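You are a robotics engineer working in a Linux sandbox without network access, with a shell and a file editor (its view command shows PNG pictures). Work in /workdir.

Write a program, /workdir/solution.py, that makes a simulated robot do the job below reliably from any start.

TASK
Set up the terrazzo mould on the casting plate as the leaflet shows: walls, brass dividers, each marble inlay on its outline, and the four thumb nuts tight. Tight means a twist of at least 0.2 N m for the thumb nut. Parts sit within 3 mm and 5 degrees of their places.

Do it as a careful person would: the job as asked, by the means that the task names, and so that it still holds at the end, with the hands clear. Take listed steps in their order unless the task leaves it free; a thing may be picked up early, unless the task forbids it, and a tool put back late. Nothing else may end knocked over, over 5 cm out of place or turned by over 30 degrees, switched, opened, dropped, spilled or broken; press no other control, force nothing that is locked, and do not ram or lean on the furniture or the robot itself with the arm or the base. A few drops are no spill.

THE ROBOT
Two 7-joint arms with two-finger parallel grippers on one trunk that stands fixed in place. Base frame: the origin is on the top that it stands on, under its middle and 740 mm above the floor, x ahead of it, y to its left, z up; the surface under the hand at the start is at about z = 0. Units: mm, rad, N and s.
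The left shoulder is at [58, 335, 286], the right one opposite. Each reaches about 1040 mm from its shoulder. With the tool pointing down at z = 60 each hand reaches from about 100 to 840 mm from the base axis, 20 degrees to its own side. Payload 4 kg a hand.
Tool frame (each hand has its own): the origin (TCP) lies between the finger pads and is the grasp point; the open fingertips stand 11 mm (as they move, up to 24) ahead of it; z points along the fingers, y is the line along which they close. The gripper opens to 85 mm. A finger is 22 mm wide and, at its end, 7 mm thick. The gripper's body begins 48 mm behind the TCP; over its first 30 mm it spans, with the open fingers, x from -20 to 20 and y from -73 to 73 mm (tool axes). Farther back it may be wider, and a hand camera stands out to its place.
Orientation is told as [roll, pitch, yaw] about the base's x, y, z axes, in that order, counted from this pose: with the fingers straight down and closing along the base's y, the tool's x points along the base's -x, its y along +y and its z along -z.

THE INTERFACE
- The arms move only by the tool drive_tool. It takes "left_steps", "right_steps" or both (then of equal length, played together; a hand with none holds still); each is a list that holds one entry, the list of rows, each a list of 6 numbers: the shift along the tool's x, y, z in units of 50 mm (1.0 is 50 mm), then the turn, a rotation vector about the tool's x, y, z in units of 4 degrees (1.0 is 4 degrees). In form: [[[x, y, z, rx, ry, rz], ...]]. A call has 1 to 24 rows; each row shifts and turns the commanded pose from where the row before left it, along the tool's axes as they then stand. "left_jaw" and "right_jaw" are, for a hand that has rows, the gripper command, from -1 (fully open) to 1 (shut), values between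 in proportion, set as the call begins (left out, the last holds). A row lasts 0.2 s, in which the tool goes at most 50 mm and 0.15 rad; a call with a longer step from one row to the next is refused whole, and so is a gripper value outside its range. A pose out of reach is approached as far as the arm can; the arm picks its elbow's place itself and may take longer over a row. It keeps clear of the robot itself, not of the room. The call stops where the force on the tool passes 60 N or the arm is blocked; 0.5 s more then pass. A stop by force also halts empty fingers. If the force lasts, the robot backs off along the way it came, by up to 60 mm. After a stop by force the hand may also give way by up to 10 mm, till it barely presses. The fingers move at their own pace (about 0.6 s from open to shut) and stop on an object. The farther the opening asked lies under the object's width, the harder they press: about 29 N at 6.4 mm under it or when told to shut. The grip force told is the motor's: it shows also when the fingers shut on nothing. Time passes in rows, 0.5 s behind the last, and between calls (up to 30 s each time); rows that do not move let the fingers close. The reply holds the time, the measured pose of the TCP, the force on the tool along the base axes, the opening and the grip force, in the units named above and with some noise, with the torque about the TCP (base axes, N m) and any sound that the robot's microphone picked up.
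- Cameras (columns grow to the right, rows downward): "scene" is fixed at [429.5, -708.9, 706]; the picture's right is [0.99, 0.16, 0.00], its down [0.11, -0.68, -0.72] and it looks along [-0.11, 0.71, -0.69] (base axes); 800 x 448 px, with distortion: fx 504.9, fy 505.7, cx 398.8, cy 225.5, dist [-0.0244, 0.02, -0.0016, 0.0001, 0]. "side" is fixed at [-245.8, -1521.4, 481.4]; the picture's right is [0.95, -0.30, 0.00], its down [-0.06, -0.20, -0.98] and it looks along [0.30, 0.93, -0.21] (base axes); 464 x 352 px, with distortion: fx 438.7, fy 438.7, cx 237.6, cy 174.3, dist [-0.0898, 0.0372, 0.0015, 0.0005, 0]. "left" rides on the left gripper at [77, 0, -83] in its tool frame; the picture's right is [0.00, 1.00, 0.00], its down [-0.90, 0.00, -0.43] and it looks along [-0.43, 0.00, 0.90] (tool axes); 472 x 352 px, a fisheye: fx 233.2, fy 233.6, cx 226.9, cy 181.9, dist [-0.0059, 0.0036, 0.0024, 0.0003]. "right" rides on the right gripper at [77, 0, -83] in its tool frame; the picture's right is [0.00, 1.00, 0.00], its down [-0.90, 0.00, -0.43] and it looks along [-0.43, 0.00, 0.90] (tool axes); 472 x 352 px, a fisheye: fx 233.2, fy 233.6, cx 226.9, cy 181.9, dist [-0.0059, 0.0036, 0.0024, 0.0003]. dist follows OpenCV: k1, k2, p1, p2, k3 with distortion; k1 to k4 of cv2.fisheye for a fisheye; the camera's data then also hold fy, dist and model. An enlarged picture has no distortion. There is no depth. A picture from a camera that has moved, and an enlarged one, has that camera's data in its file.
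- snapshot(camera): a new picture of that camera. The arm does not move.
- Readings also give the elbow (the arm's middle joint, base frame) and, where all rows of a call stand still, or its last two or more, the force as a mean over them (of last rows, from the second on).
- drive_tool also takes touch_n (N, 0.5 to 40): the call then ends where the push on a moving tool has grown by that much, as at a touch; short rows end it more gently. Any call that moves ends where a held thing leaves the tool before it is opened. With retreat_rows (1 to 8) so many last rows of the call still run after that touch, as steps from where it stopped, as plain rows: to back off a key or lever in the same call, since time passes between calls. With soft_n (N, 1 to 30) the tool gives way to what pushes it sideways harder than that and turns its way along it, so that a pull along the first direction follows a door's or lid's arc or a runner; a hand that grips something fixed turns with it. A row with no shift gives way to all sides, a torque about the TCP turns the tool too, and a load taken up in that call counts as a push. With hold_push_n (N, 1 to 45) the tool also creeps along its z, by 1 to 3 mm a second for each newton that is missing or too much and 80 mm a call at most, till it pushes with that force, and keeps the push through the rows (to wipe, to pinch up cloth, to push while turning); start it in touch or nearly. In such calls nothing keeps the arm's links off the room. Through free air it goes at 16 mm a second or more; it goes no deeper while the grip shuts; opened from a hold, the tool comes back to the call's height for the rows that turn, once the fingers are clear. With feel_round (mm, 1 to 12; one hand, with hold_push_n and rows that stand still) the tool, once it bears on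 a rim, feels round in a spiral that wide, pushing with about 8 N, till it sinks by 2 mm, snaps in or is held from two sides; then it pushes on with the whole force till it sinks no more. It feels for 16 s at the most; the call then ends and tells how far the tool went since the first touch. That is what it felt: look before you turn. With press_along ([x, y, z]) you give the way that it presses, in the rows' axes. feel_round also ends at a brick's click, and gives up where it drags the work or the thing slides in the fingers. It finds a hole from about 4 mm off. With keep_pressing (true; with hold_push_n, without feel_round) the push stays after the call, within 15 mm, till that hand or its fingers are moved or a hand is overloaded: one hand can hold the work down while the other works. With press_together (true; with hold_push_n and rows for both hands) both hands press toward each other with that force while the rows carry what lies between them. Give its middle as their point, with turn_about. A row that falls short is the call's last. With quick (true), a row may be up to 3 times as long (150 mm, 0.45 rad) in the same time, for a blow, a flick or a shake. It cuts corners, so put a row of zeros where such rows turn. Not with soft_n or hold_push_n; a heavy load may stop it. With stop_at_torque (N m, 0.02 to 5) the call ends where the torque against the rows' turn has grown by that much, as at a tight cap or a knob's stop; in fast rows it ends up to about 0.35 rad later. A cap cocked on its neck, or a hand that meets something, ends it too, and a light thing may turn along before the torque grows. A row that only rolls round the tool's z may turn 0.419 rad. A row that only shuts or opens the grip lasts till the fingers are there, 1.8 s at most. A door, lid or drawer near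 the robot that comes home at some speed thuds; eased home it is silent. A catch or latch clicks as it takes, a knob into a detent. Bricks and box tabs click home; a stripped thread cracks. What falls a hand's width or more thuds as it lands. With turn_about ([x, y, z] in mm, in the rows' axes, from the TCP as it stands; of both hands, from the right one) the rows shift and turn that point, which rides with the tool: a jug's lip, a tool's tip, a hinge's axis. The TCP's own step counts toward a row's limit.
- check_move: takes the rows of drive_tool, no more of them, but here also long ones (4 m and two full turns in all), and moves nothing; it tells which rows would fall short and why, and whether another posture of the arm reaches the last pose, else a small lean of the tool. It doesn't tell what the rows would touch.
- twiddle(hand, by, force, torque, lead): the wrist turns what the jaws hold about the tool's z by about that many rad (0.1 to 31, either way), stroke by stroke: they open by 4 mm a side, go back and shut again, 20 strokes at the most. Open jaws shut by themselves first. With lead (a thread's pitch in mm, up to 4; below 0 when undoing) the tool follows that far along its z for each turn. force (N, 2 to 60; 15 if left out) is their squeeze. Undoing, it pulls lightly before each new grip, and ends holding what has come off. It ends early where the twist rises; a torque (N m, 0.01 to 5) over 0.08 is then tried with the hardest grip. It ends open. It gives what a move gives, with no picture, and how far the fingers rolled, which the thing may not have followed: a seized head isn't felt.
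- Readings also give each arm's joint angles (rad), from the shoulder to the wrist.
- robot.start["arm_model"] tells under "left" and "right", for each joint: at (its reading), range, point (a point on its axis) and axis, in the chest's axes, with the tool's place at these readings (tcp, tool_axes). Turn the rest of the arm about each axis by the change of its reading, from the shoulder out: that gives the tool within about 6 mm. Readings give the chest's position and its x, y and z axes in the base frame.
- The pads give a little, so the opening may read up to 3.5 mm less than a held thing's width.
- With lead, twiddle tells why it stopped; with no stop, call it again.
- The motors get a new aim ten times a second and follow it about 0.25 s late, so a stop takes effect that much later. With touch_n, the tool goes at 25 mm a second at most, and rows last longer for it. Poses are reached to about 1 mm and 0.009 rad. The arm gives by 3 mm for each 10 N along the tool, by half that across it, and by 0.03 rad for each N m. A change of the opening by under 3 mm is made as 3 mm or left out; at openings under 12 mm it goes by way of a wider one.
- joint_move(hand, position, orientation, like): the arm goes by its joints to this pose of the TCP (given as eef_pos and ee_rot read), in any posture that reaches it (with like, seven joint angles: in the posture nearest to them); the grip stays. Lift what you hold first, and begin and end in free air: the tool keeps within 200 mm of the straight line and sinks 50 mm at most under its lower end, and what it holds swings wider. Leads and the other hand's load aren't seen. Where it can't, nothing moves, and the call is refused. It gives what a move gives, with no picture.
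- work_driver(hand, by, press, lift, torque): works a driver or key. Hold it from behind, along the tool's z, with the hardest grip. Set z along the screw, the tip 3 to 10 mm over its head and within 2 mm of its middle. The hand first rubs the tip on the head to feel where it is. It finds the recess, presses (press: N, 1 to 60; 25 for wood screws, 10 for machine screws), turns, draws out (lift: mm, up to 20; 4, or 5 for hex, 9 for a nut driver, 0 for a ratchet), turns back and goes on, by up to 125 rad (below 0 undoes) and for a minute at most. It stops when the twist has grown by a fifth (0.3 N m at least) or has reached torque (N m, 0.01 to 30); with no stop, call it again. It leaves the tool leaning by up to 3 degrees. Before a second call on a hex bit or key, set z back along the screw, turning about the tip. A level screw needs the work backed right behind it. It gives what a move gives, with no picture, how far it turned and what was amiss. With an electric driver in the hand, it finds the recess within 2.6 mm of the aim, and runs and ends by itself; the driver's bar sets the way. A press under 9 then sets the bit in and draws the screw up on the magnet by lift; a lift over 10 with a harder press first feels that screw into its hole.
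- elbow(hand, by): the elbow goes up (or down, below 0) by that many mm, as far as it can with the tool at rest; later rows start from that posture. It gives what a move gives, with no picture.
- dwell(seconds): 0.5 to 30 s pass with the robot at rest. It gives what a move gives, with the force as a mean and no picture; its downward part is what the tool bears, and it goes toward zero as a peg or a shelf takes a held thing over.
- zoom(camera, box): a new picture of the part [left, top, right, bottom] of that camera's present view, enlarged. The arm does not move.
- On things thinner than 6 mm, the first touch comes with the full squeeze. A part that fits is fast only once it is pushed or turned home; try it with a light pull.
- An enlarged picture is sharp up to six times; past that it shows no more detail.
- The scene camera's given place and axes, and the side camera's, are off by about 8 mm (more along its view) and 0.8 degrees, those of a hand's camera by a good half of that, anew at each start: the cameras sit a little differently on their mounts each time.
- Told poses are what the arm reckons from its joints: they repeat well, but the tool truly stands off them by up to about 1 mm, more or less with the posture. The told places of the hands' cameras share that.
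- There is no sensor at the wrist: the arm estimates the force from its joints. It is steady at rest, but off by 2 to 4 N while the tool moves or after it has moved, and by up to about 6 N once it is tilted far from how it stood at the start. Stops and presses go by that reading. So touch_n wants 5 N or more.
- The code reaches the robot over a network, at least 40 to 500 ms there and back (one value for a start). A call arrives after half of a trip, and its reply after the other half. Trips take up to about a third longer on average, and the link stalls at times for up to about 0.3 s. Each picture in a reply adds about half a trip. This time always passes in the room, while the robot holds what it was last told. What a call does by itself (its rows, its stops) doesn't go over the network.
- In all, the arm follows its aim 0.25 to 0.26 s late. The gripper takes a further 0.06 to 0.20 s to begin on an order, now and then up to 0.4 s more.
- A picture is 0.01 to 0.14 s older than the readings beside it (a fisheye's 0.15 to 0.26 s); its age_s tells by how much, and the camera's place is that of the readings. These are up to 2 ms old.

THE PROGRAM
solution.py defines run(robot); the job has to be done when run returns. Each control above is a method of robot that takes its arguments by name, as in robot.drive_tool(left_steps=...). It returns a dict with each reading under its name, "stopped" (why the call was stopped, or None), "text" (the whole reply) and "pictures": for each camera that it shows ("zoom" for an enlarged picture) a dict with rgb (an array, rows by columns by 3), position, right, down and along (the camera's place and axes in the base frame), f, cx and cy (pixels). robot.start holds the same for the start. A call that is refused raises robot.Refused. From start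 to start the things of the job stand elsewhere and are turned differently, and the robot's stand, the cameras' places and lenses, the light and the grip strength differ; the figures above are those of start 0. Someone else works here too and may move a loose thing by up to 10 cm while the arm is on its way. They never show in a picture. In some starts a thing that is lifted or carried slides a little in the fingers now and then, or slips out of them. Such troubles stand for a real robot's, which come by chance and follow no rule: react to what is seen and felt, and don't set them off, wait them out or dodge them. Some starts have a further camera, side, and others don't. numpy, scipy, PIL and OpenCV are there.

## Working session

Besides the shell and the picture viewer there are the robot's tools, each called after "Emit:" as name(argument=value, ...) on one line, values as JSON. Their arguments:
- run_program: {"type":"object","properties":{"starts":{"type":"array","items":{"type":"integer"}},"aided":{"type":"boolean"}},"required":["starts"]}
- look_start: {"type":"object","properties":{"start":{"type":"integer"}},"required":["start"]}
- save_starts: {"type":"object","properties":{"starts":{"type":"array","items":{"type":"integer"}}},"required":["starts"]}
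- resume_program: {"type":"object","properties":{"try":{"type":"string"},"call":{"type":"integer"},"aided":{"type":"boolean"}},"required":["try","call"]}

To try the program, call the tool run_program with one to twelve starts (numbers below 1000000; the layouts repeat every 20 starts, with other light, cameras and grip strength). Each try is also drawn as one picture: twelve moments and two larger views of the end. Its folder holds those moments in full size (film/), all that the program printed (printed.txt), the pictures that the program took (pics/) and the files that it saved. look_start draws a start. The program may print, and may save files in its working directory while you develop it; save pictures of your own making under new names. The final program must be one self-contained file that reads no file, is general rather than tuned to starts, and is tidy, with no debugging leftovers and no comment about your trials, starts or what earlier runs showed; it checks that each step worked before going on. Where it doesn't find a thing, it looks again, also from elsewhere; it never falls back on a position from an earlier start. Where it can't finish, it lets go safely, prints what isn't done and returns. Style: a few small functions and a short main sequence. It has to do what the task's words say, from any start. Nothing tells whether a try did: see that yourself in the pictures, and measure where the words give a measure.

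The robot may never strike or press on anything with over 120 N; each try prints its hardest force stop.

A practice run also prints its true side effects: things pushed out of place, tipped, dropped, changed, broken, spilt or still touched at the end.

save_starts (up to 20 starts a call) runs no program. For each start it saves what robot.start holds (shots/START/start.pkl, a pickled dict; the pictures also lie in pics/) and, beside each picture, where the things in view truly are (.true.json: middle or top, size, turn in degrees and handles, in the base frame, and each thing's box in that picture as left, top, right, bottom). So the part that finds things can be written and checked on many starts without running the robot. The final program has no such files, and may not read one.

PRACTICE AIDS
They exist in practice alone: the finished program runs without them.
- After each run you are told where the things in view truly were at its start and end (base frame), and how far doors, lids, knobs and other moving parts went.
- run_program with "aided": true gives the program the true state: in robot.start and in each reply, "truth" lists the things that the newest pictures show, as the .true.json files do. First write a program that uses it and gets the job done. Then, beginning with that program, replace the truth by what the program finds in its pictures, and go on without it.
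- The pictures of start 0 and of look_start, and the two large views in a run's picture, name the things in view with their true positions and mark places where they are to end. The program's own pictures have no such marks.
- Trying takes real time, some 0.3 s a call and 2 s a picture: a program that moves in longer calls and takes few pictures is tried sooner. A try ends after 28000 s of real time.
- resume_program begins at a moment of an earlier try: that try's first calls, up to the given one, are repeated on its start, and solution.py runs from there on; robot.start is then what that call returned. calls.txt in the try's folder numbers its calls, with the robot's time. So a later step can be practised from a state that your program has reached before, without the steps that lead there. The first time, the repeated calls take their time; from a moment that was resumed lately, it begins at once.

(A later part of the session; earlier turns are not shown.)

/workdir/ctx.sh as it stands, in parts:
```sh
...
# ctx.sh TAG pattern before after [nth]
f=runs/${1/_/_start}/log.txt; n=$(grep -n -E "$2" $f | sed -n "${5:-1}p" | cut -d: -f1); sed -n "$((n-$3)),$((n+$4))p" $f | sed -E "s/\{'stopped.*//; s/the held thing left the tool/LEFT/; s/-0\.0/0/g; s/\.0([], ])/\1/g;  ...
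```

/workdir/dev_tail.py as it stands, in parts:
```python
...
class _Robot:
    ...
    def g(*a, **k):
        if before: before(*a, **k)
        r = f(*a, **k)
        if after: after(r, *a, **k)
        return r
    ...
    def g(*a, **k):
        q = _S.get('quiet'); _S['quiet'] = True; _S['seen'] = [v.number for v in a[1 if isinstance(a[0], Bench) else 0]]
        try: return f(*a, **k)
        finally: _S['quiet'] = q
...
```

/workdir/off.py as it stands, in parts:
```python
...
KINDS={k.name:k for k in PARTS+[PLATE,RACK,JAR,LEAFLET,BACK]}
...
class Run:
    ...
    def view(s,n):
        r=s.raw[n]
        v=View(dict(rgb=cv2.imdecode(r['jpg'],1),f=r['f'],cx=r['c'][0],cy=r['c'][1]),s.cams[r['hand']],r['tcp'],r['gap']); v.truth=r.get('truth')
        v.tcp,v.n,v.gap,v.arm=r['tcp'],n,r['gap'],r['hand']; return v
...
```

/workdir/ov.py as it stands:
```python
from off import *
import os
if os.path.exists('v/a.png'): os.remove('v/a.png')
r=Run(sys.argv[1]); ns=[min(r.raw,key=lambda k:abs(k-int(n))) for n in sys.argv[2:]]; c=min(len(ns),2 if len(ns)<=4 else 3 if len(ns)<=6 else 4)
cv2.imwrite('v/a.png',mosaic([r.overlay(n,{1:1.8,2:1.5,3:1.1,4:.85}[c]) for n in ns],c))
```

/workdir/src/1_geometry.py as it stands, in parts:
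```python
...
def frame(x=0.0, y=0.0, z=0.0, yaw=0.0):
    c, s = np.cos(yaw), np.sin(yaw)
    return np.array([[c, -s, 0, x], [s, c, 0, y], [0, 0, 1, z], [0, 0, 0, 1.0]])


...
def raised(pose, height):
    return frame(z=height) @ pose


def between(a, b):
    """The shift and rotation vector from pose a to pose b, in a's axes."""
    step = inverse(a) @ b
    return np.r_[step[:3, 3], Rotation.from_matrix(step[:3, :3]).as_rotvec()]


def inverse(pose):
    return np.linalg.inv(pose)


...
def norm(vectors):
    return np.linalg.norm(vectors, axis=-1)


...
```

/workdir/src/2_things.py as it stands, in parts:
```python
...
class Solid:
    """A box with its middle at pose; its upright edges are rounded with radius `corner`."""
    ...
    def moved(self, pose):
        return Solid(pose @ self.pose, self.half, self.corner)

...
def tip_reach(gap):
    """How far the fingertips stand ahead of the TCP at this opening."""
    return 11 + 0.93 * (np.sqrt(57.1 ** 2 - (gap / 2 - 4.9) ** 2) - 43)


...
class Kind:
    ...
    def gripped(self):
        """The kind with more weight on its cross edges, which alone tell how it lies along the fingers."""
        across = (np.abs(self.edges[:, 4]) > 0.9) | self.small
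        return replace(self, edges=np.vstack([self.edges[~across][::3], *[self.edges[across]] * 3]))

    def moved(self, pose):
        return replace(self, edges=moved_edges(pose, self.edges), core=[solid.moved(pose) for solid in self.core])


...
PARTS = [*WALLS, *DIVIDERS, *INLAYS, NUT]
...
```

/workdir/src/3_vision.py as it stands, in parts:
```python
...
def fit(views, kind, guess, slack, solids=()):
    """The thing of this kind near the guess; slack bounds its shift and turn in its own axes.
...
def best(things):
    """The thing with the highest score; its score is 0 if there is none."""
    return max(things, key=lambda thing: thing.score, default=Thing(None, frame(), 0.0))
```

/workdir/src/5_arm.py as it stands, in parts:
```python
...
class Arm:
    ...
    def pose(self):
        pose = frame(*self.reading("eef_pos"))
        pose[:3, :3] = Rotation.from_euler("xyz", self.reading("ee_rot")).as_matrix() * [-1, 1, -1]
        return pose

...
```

View /workdir/v/a.png

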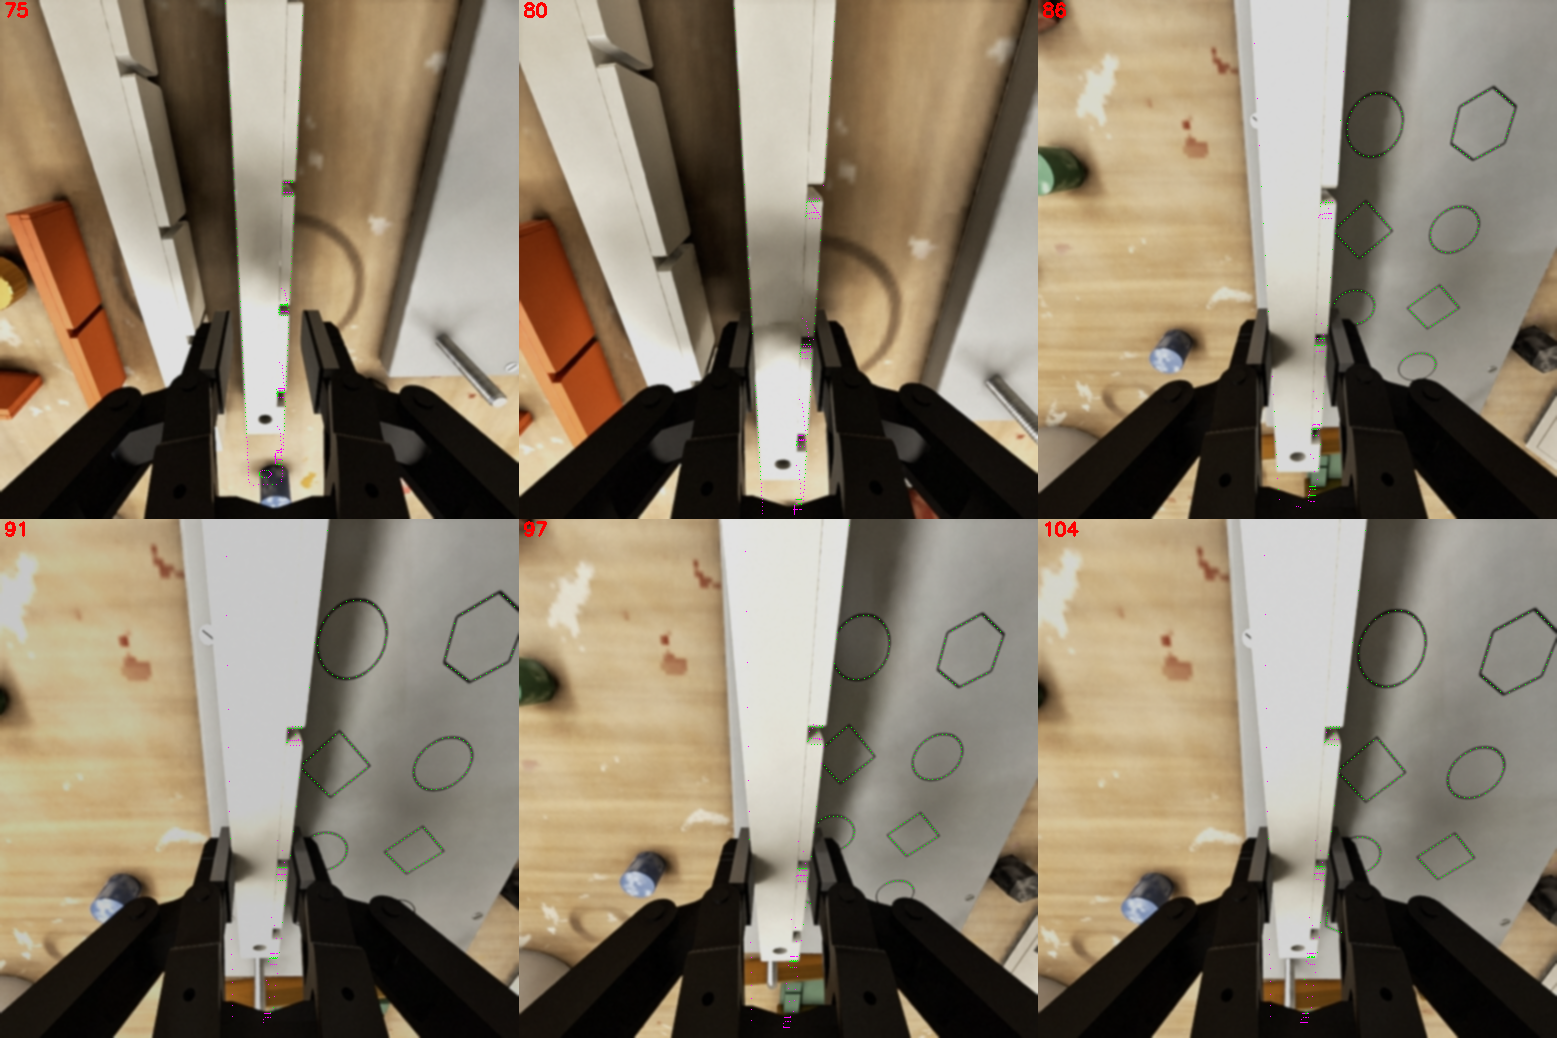

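```bash
cd /workdir && cat > t71.py <<'E'
from off import *
def scan(V,k,pose,S):
    out=[]
    for s in np.arange(-96,97,16):
        f=fit(V,k.gripped,pose@frame(s),[8,1.5,0,0,0,0.005],S); out.append((f.score,between(pose,f.pose)[0]))
    return out
for tag in sys.argv[1:]:
    r=Run(tag); rows=[]
    for f in r.fits:
        k=KINDS.get(f['kind'])
        if k is None or k.small or k.part not in PARTS: continue
        sl=f['slack']; stage={8:'hover',2.5:'near',1.5:'shut'}.get(sl[0])
        if not stage or (stage=='hover' and (f['score']<.45 or norm(r.raw[f['views'][0]]['tcp'][:2,3]-f['pose'][:2,3])>80 or any(g['views']==f['views'] and g['kind']==f['kind'] and g['score']>f['score'] and norm(g['pose'][:2,3]-f['pose'][:2,3])<9 for g in r.fits))): continue
        if stage=='shut': continue
        V=[r.view(n) for n in f['views']]; S=[Solid(*x) for x in f['solids']]
        o=scan(V,k,f['pose'],S); n=fit(V,k.gripped,f['pose'],[2,1.5,0,0,0,0.005],S).score
        far=max(x for x in o if abs(x[1])>10)
        print(tag,f['views'][0],stage,f['kind'].replace(' ','_'),'%.2f %.2f %.2f %.0f'%(n-far[0],n,far[0],far[1]),flush=True)
E
(timeout 570 python t71.py 020_4{0,1,2,3,4,5} > /tmp/a.txt 2>&1 & timeout 570 python t71.py 020_4{6,7,8,9} 020_5{0,1} > /tmp/b.txt 2>&1; wait); cat /tmp/a.txt /tmp/b.txt > /tmp/c.txt; wc -l /tmp/c.txt; for s in hover near; do grep $s /tmp/c.txt | sort -k5,5g | head -14; echo; done; awk '{k=$3" "$4; n[k]++; m[k]+=$5; if(!(k in lo)||$6<lo[k])lo[k]=$6} END{for(k in n)print k,n[k],m[k]/n[k],lo[k]}' /tmp/c.txt | sort
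```

```text
275 /tmp/c.txt
020_43 352 hover long_divider 0.03 0.66 0.63 58
020_47 288 hover long_divider 0.06 0.73 0.67 58
020_49 232 hover long_divider 0.07 0.74 0.68 58
020_42 95 hover side_wall 0.09 0.72 0.63 59
020_51 232 hover long_divider 0.09 0.72 0.63 58
020_43 280 hover end_wall 0.10 0.62 0.51 62
020_42 212 hover long_divider 0.11 0.77 0.66 58
020_40 70 hover side_wall 0.12 0.76 0.63 -59
020_41 70 hover side_wall 0.13 0.77 0.64 -59
020_49 174 hover end_wall 0.13 0.73 0.60 -63
020_41 142 hover end_wall 0.14 0.74 0.59 63
020_44 96 hover side_wall 0.14 0.76 0.62 59
020_46 229 hover long_divider 0.14 0.74 0.61 58
020_49 183 hover end_wall 0.14 0.73 0.59 -63

020_43 75 near side_wall -0.16 0.54 0.70 -58
020_43 163 near side_wall/1 -0.05 0.85 0.91 -37
020_48 75 near side_wall -0.05 0.14 0.19 32
020_47 109 near side_wall -0.03 0.50 0.53 -59
020_49 187 near end_wall -0.02 0.65 0.67 -63
020_49 77 near side_wall -0.01 0.51 0.53 59
020_42 72 near side_wall 0.02 0.54 0.52 59
020_41 215 near long_divider 0.04 0.85 0.81 -58
020_41 146 near end_wall 0.05 0.73 0.67 63
020_42 99 near side_wall 0.05 0.56 0.52 58
020_44 241 near long_divider 0.06 0.79 0.73 58
020_40 303 near long_divider 0.08 0.87 0.78 58
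020_40 403 near short_divider 0.09 0.91 0.82 -14
020_43 356 near long_divider 0.09 0.84 0.76 58

hover end_wall 34 0.247353 0.62
hover long_divider 11 0.120909 0.66
hover short_divider 85 0.329647 0.76
hover short_divider/0 2 0.43 0.96
hover side_wall 31 0.214516 0.69
near end_wall 30 0.172333 0.65
near long_divider 12 0.110833 0.79
near short_divider 40 0.2175 0.76
near short_divider/0 2 0.425 0.95
near side_wall 27 0.109259 0.14
near side_wall/1 1 -0.05 0.85
```

```bash
cd /workdir && g() { sed -n "$2,$3p" runs/$1/log.txt | grep -E "found|plan|held|fit|!!|hand_over|set_down|checked|PUT|touch " | sed -E "s/-0\.0/0/g; s/\.0([], ])/\1/g; s/, / /g; s/ J( -?[0-9.]+){7}//; s/ +/ /g" | cut -c1-200; }; n=$(grep -n "isn't seen upright" runs/020_start47/log.txt | head -1 | cut -d: -f1); g 020_start47 $((n-50)) $((n+60)) | grep -v -E "fit .*(end wall|nut|inlay)"; python ov.py 020_47 105 109 113 118 120 126
```

```text
 #97 r 20 {'touch_n': 7.0} t208 [315.5 -198.7 49.1] F [-1.4 -1.2 -1.6] g 23.9 STOP in row 19 (right hand): touch 
 fit [100] mould 0.94 [385.3 -199.3 15 0 0 -90] d [-0.5 -0.1 0 0 0 0] 
 fit [100] side wall 0.80 [315.7 -199.2 15 0 0 -89.9] d [-0.1 0.4 0 0 0 0.2] 
PUT side wall [0 70] call 100 real 715
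 plan side wall right c1.3 off0 d18 p0 r0 o39 [384.8 25.8 0 0 0 -180]
 fit [105] side wall 0.84 [384.9 25.8 0 0 0 -180] d [-0.1 0 0 0 0 0] 
 fit [105] side wall 0.55 [385 25.9 0 0 0 0] d [0.1 0.1 0 0 0 0] 
 plan side wall right c0.7 off0 d18 p0 r0 o39 [384.9 25.8 0 0 0 -180]
 fit [109] side wall 0.51 [385.2 25.3 0 0 0 180] d [-0.2 0.5 0 0 0 0] 
 fit [114] side wall 0.54 [385.2 25.1 0 0 0 -180] d [-0.1 -0.1 0 0 0 0.1] 
 held 118 side wall 0.53 [455.7 -200.6 77.5 -0.1 0 89.7] d [0 0.1 -0.3 0 0 0] 
 fit [118] mould 0.89 [385.6 -199.9 15 0 0 -89.9] d [0.1 0.1 0 0 0 0.1] 
 held 120 side wall 0.53 [455 -199.8 60.1 0 0.1 90.1] d [0 0 -0.1 0 0 0] 
 fit [120] mould 0.91 [386 -200 15 0 0 -90.1] d [0.2 0.6 0 0 0 -0.1] 
 #125 r 10 {'touch_n': 7.0} t244 [455.7 -200.2 83.1] F [-0.3 0.1 -0.8] g 23.9 STOP in row 10 (right hand): touch 
 held 126 side wall 0.30 [455.7 -200.1 49.1 0 -0.3 89.8] d [0 0.1 0.6 0 0 0] 
 !! the side wall isn't seen upright in the hand call 126
 set_down
 #132 r 15 {'touch_n': 7.0} t265 [439.5 79.8 34.5] F [0.4 -0.4 -0.1] g 23.9 STOP in row 13 (right hand): touch 
 checked [138 139 142 143 146 147] si 0.69 0.5;
PUT side wall [0 70] call 147 real 931
 plan side wall right c1.3 off0 d18 p0 r0 o39 [440 80 0 0 0 0]
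 fit [152] side wall 0.85 [439.2 81.5 0 0 0 0] d [-0.8 1.5 0 0 0 0] 
 fit [152] side wall 0.53 [439.1 81.4 0 0 0 -180] d [0.9 -1.4 0 0 0 0] 
 plan side wall right c0.7 off0 d18 p0 r0 o39 [439.2 81.5 0 0 0 0]
 fit [156] side wall 0.67 [439.2 81.1 0 0 0 0] d [0 -0.4 0 0 0 0] 
 fit [163] side wall 0.49 [440 81 0 0 0 0] d [0.7 0.1 0 0 0 -0.1] 
 held 167 side wall 0.39 [455.8 -199.8 77.5 -0.3 -0.1 90.1] d [0 0 -0.2 0 0 0] 
 fit [167] mould 0.91 [385.6 -199.4 15 0 0 -89.8] d [-0.4 0.2 0 0 0 0.2] 
 held 169 side wall 0.39 [454.8 -198.8 60.3 0.3 -0.2 90.2] d [0 0 0 0 0 0] 
 fit [169] mould 0.92 [385.7 -199.5 15 0 0 -89.7] d [-0.3 0.3 0 0 0 0.3] 
 #173 r 20 {'touch_n': 7.0} t330 [455.1 -200.2 49.1] F [2.2 0 -0.4] g 23.9 STOP in row 20 (right hand): touch 
```

View /workdir/v/a.png

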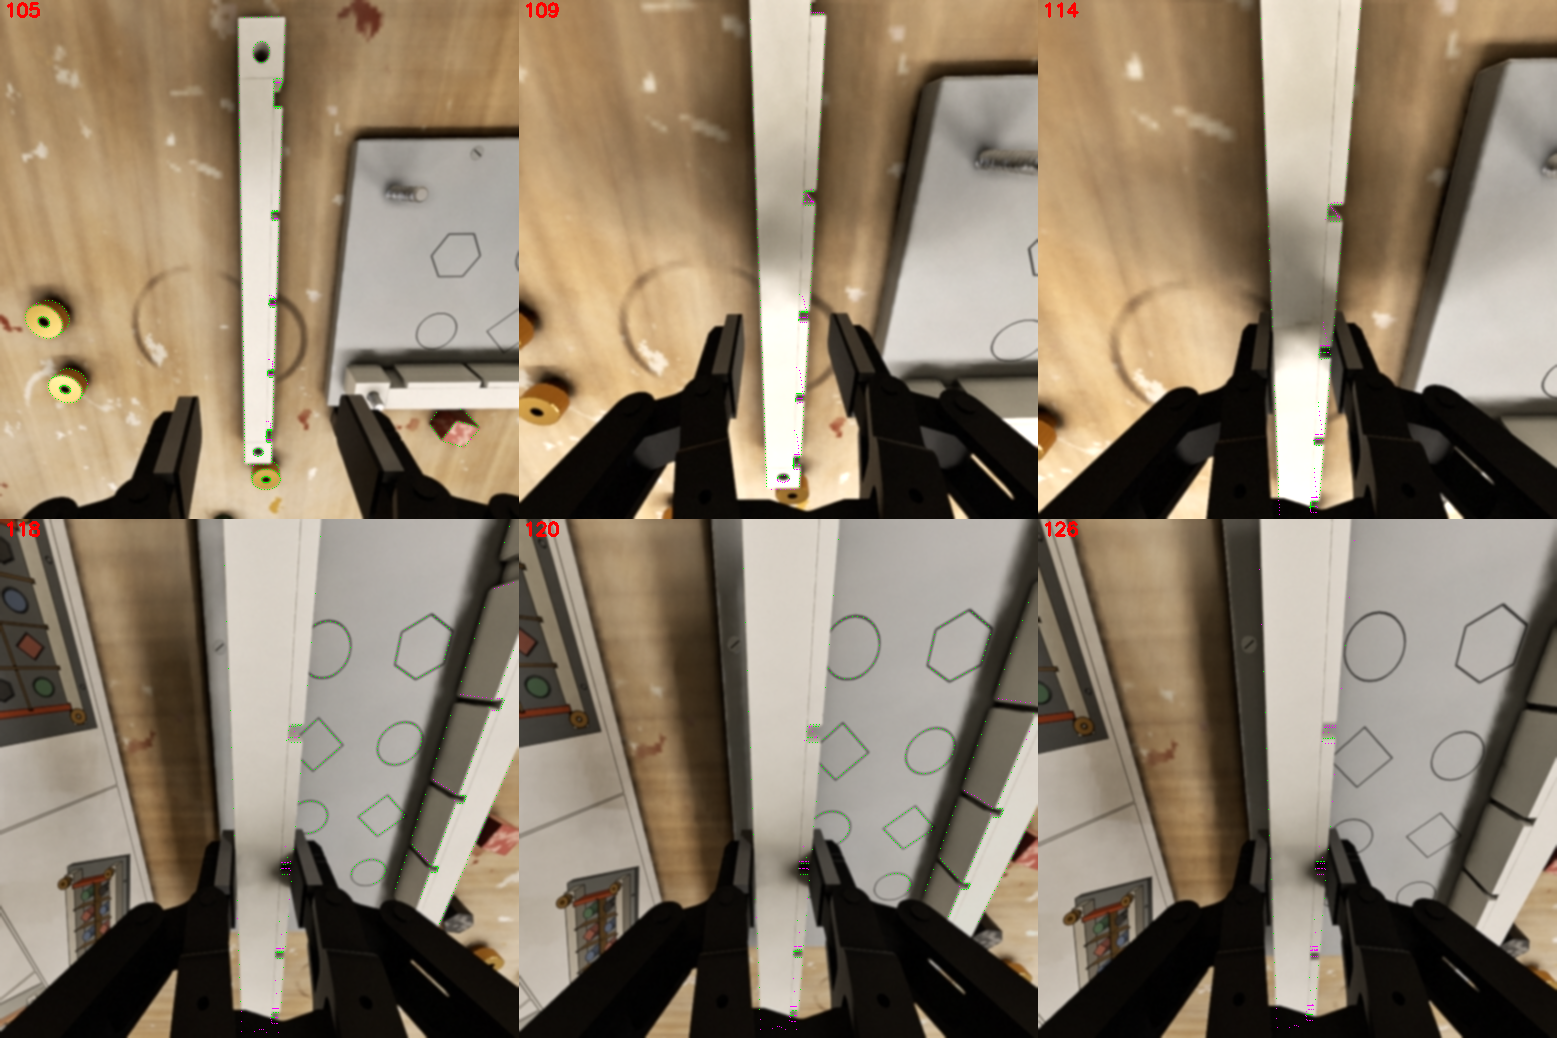

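```bash
cd /workdir && cat > t72.py <<'E'
from off import *
import re
for tag in sys.argv[1:]:
    r=Run(tag); L=open(r.dir+'/log.txt').read().split('\n')
    for f in r.fits:
        if f['slack'][0]!=0.05 or f['kind'] not in ('side wall','end wall','long divider','short divider'): continue
        n=f['views'][0]; i=[j for j,l in enumerate(L) if l.startswith('    held %d '%n)][0]; blocked='STOP' in L[i-1]
        if not blocked and f['kind']!='side wall': continue
        v=r.view(n); k=KINDS[f['kind']]; S=[Solid(*x) for x in f['solids']]; pose=f['guess']
        pivot=frame(*(inverse(pose)@v.tcp@frame(z=tip_reach(v.gap)-6))[:3,3]*[1,0,1]); model=k.gripped.moved(inverse(pivot)); out=[]
        for rises,slack in (([0],[0.05,1,0.5,0,0,0.012]),([0],[0.05,1,1,0,0.13,0.012]),([0,-5],[3,1.5,3,0,0.13,0.015])):
            s=best(fit([v],model,raised(pose@pivot,z),slack,S) for z in rises); e=between(pose@pivot,s.pose)
            out.append((s.score,'%.2f x%.1f z%.1f t%.1f'%(s.score,e[0],e[2],np.degrees(e[4]))))
        print(tag,n,f['kind'][:5],'BLOCKED' if blocked else 'free','%.2f'%(out[1][0]-out[0][0]),[o[1] for o in out],L[i].split('TRUE')[-1][-8:] if 'TRUE' in L[i] else '',flush=True)
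E
(timeout 570 python t72.py 020_4{0,1,2,4,5} 017_2 019_1 > /tmp/a.txt 2>&1 & timeout 570 python t72.py 020_4{6,7,8,9} 020_5{0,1} 019_3 > /tmp/b.txt 2>&1; wait); cat /tmp/a.txt /tmp/b.txt | sed "s/'//g" > /tmp/c.txt; grep BLOCK /tmp/c.txt; grep -c free /tmp/c.txt; grep free /tmp/c.txt | sort -k5,5gr | head -12
```

```text
020_40 115 side  BLOCKED 0.15 [0.43 x-0.0 z-0.1 t-0.0, 0.57 x0.0 z0.1 t-3.4, 0.63 x-0.2 z1.2 t-4.4] 
020_40 130 side  BLOCKED -0.01 [0.57 x0.0 z-0.3 t-0.0, 0.56 x-0.0 z0.1 t-0.5, 0.65 x0.7 z-1.3 t1.5] 
020_40 561 short BLOCKED -0.19 [0.62 x-0.0 z-0.1 t0.0, 0.44 x0.0 z0.1 t-1.5, 0.66 x-0.0 z-5.2 t-0.1] 
020_40 572 short BLOCKED 0.05 [0.58 x-0.0 z0.9 t0.0, 0.64 x0.0 z1.0 t1.8, 0.69 x1.2 z-7.2 t2.8] 
020_40 585 short BLOCKED 0.18 [0.62 x0.1 z1.0 t-0.0, 0.79 x0.0 z-0.6 t-2.2, 0.83 x0.9 z-0.4 t1.1] 
020_42 116 side  BLOCKED 0.11 [0.51 x-0.0 z-0.3 t0.0, 0.62 x0.0 z-0.9 t-1.2, 0.61 x-0.1 z-1.1 t-1.1] 
020_44 114 side  BLOCKED 0.14 [0.50 x-0.0 z0.6 t0.0, 0.64 x0.0 z-0.6 t-1.3, 0.65 x-0.1 z-0.9 t-1.1] 
020_44 124 side  BLOCKED 0.02 [0.57 x-0.0 z-0.2 t0.0, 0.59 x0.0 z-0.7 t-1.0, 0.65 x0.2 z-0.5 t-1.2] 
020_45 121 side  BLOCKED 0.01 [0.59 x-0.0 z0.0 t0.0, 0.60 x-0.0 z0.1 t0.1, 0.60 x-0.0 z0.1 t0.1] 
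020_45 133 side  BLOCKED -0.01 [0.62 x0.0 z0.1 t0.0, 0.61 x0.0 z0.2 t0.1, 0.63 x0.0 z0.2 t0.1] 
017_2 87 side  BLOCKED 0.16 [0.48 x-0.0 z0.4 t-0.0, 0.64 x-0.0 z0.3 t-2.4, 0.67 x-0.5 z-0.3 t-2.1] 0 tilt 3
017_2 122 side  BLOCKED 0.03 [0.53 x0.0 z-0.2 t-0.0, 0.56 x-0.0 z0.7 t1.3, 0.56 x-0.1 z0.5 t1.4] 0 tilt 1
019_1 121 side  BLOCKED 0.26 [0.36 x-0.1 z-1.3 t-0.0, 0.62 x0.0 z-0.6 t-5.3, 0.58 x-0.5 z-0.8 t-3.6] 0 tilt 4
020_47 126 side  BLOCKED 0.12 [0.30 x-0.0 z0.6 t-0.0, 0.42 x-0.0 z-0.2 t-2.9, 0.47 x-0.4 z0.2 t-2.7] 
020_48 148 side  BLOCKED 0.00 [0.51 x0.0 z0.2 t0.0, 0.51 x-0.0 z0.3 t-0.0, 0.52 x0.0 z0.2 t0.0] 
020_48 158 side  BLOCKED 0.01 [0.56 x-0.0 z-0.0 t0.0, 0.56 x0.0 z0.0 t0.0, 0.56 x0.0 z0.0 t0.0] 
020_48 172 side  BLOCKED 0.14 [0.43 x-0.0 z1.3 t0.0, 0.57 x-0.0 z0.2 t-2.3, 0.56 x-0.1 z0.2 t-2.4] 
020_48 185 side  BLOCKED 0.12 [0.38 x0.1 z-0.8 t-0.0, 0.51 x-0.1 z0.0 t-4.3, 0.57 x0.2 z-1.0 t-3.5] 
020_49 125 side  BLOCKED 0.06 [0.32 x-0.1 z-1.1 t-0.0, 0.39 x0.0 z-0.0 t1.6, 0.52 x-0.1 z-3.3 t0.1] 
020_50 88 side  BLOCKED -0.01 [0.56 x0.0 z0.2 t-0.0, 0.55 x0.1 z0.5 t-0.5, 0.61 x0.6 z1.3 t-0.9] 
020_50 98 side  BLOCKED 0.01 [0.54 x0.0 z0.1 t-0.0, 0.55 x0.1 z0.3 t-0.5, 0.67 x0.6 z1.2 t-1.0] 
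019_3 118 side  BLOCKED 0.33 [0.29 x-0.1 z-0.7 t-0.0, 0.63 x-0.0 z0.3 t-5.3, 0.59 x-0.8 z0.5 t-3.0] 1 tilt 4
88
020_41 111 side  free 0.22 [0.29 x0.0 z-0.8 t0.0, 0.51 x0.0 z-2.7 t-1.8, 0.60 x-0.1 z-2.8 t-1.4] 
020_48 176 side  free 0.20 [0.35 x-0.0 z0.1 t0.0, 0.55 x-0.0 z-0.7 t-2.7, 0.53 x1.0 z-1.7 t-0.7] 
017_2 117 side  free 0.16 [0.42 x-0.1 z0.6 t-0.0, 0.58 x-0.0 z0.6 t-1.0, 0.61 x-0.9 z0.4 t1.5] 0 tilt 0
020_48 178 side  free 0.16 [0.39 x-0.1 z-0.1 t-0.0, 0.56 x-0.1 z0.2 t-3.1, 0.57 x1.1 z-1.6 t-0.5] 
019_3 86 side  free 0.15 [0.60 x-0.1 z0.3 t0.0, 0.75 x-0.0 z0.3 t0.2, 0.69 x-0.1 z0.3 t0.2] 0 tilt 0
020_46 82 side  free 0.14 [0.55 x0.1 z-0.1 t0.0, 0.69 x0.0 z0.4 t0.9, 0.59 x0.7 z0.5 t-1.3] 
017_2 90 side  free 0.13 [0.48 x-0.0 z0.5 t-0.0, 0.61 x-0.0 z0.0 t-2.4, 0.63 x-0.5 z0.3 t-1.4] 0 tilt 2
019_1 157 side  free 0.13 [0.42 x-0.1 z-0.1 t-0.0, 0.56 x0.0 z0.4 t-1.2, 0.51 x0.2 z0.6 t-1.2] 0 tilt 1
017_2 119 side  free 0.12 [0.46 x-0.0 z0.2 t-0.0, 0.57 x0.0 z-0.1 t-1.1, 0.60 x-1.0 z-0.4 t1.5] 0 tilt 0
020_40 88 side  free 0.12 [0.51 x-0.1 z-0.4 t-0.0, 0.64 x0.0 z-1.1 t-1.1, 0.63 x-0.3 z-1.8 t0.8] 
020_44 111 side  free 0.12 [0.50 x-0.0 z0.3 t0.0, 0.61 x0.0 z-0.5 t-1.1, 0.59 x0.3 z-0.2 t-1.4] 
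020_44 130 side  free 0.12 [0.50 x-0.0 z-0.1 t-0.0, 0.61 x0.0 z-0.6 t-0.9, 0.61 x0.1 z-0.4 t-0.8] 
```

```bash
cd /workdir; ls; wc -l src/*; cat mk.sh
```

```text
ba.py
base.py
cal.pkl
cams_011_0.pkl
cams_011_2.pkl
collect_tail.py
ctx.sh
dev_tail.py
e1.py
e2.py
e3.py
e4.py
ed.py
ev.sh
exp_tail.py
inject_tail.py
mk.sh
mv.py
off.py
old
ov.py
pics
recal.pkl
rep.sh
resume_tail.py
runs
shots
sl.py
solution.py
src
start0
t1.py
t10.py
t11.py
t12.py
t13.py
t14.py
t15.py
t16.py
t17.py
t18.py
t19.py
t2.py
t20.py
t21.py
t22.py
t23.py
t24.py
t25.py
t26.py
t27.py
t28.py
t3.py
t30.py
t31.py
t32.py
t33.py
t34.py
t35.py
t36.py
t37.py
t38.py
t39.py
t4.py
t40.py
t41.py
t5.py
t50.py
t51.py
t52.py
t53.py
t54.py
t6.py
t60.py
t61.py
t62.py
t63.py
t64.py
t65.py
t66.py
t67.py
t68.py
t69.py
t7.py
t70.py
t71.py
t72.py
t8.py
t9.py
topple_tail.py
u.py
v
x0.pkl
y0.pkl
   82 src/1_geometry.py
  320 src/2_things.py
  162 src/3_vision.py
  231 src/4_finding.py
  206 src/5_arm.py
  228 src/6_planning.py
  216 src/7_bench.py
  343 src/8_job.py
 1788 total
#!/bin/bash
# mk.sh [final | extra tail files]
cd /workdir
if [ "$1" = final ]; then cat src/*.py > solution.py; else cat src/*.py dev_tail.py "$@" > solution.py; fi
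python -c "import ast;ast.parse(open('solution.py').read())"
```

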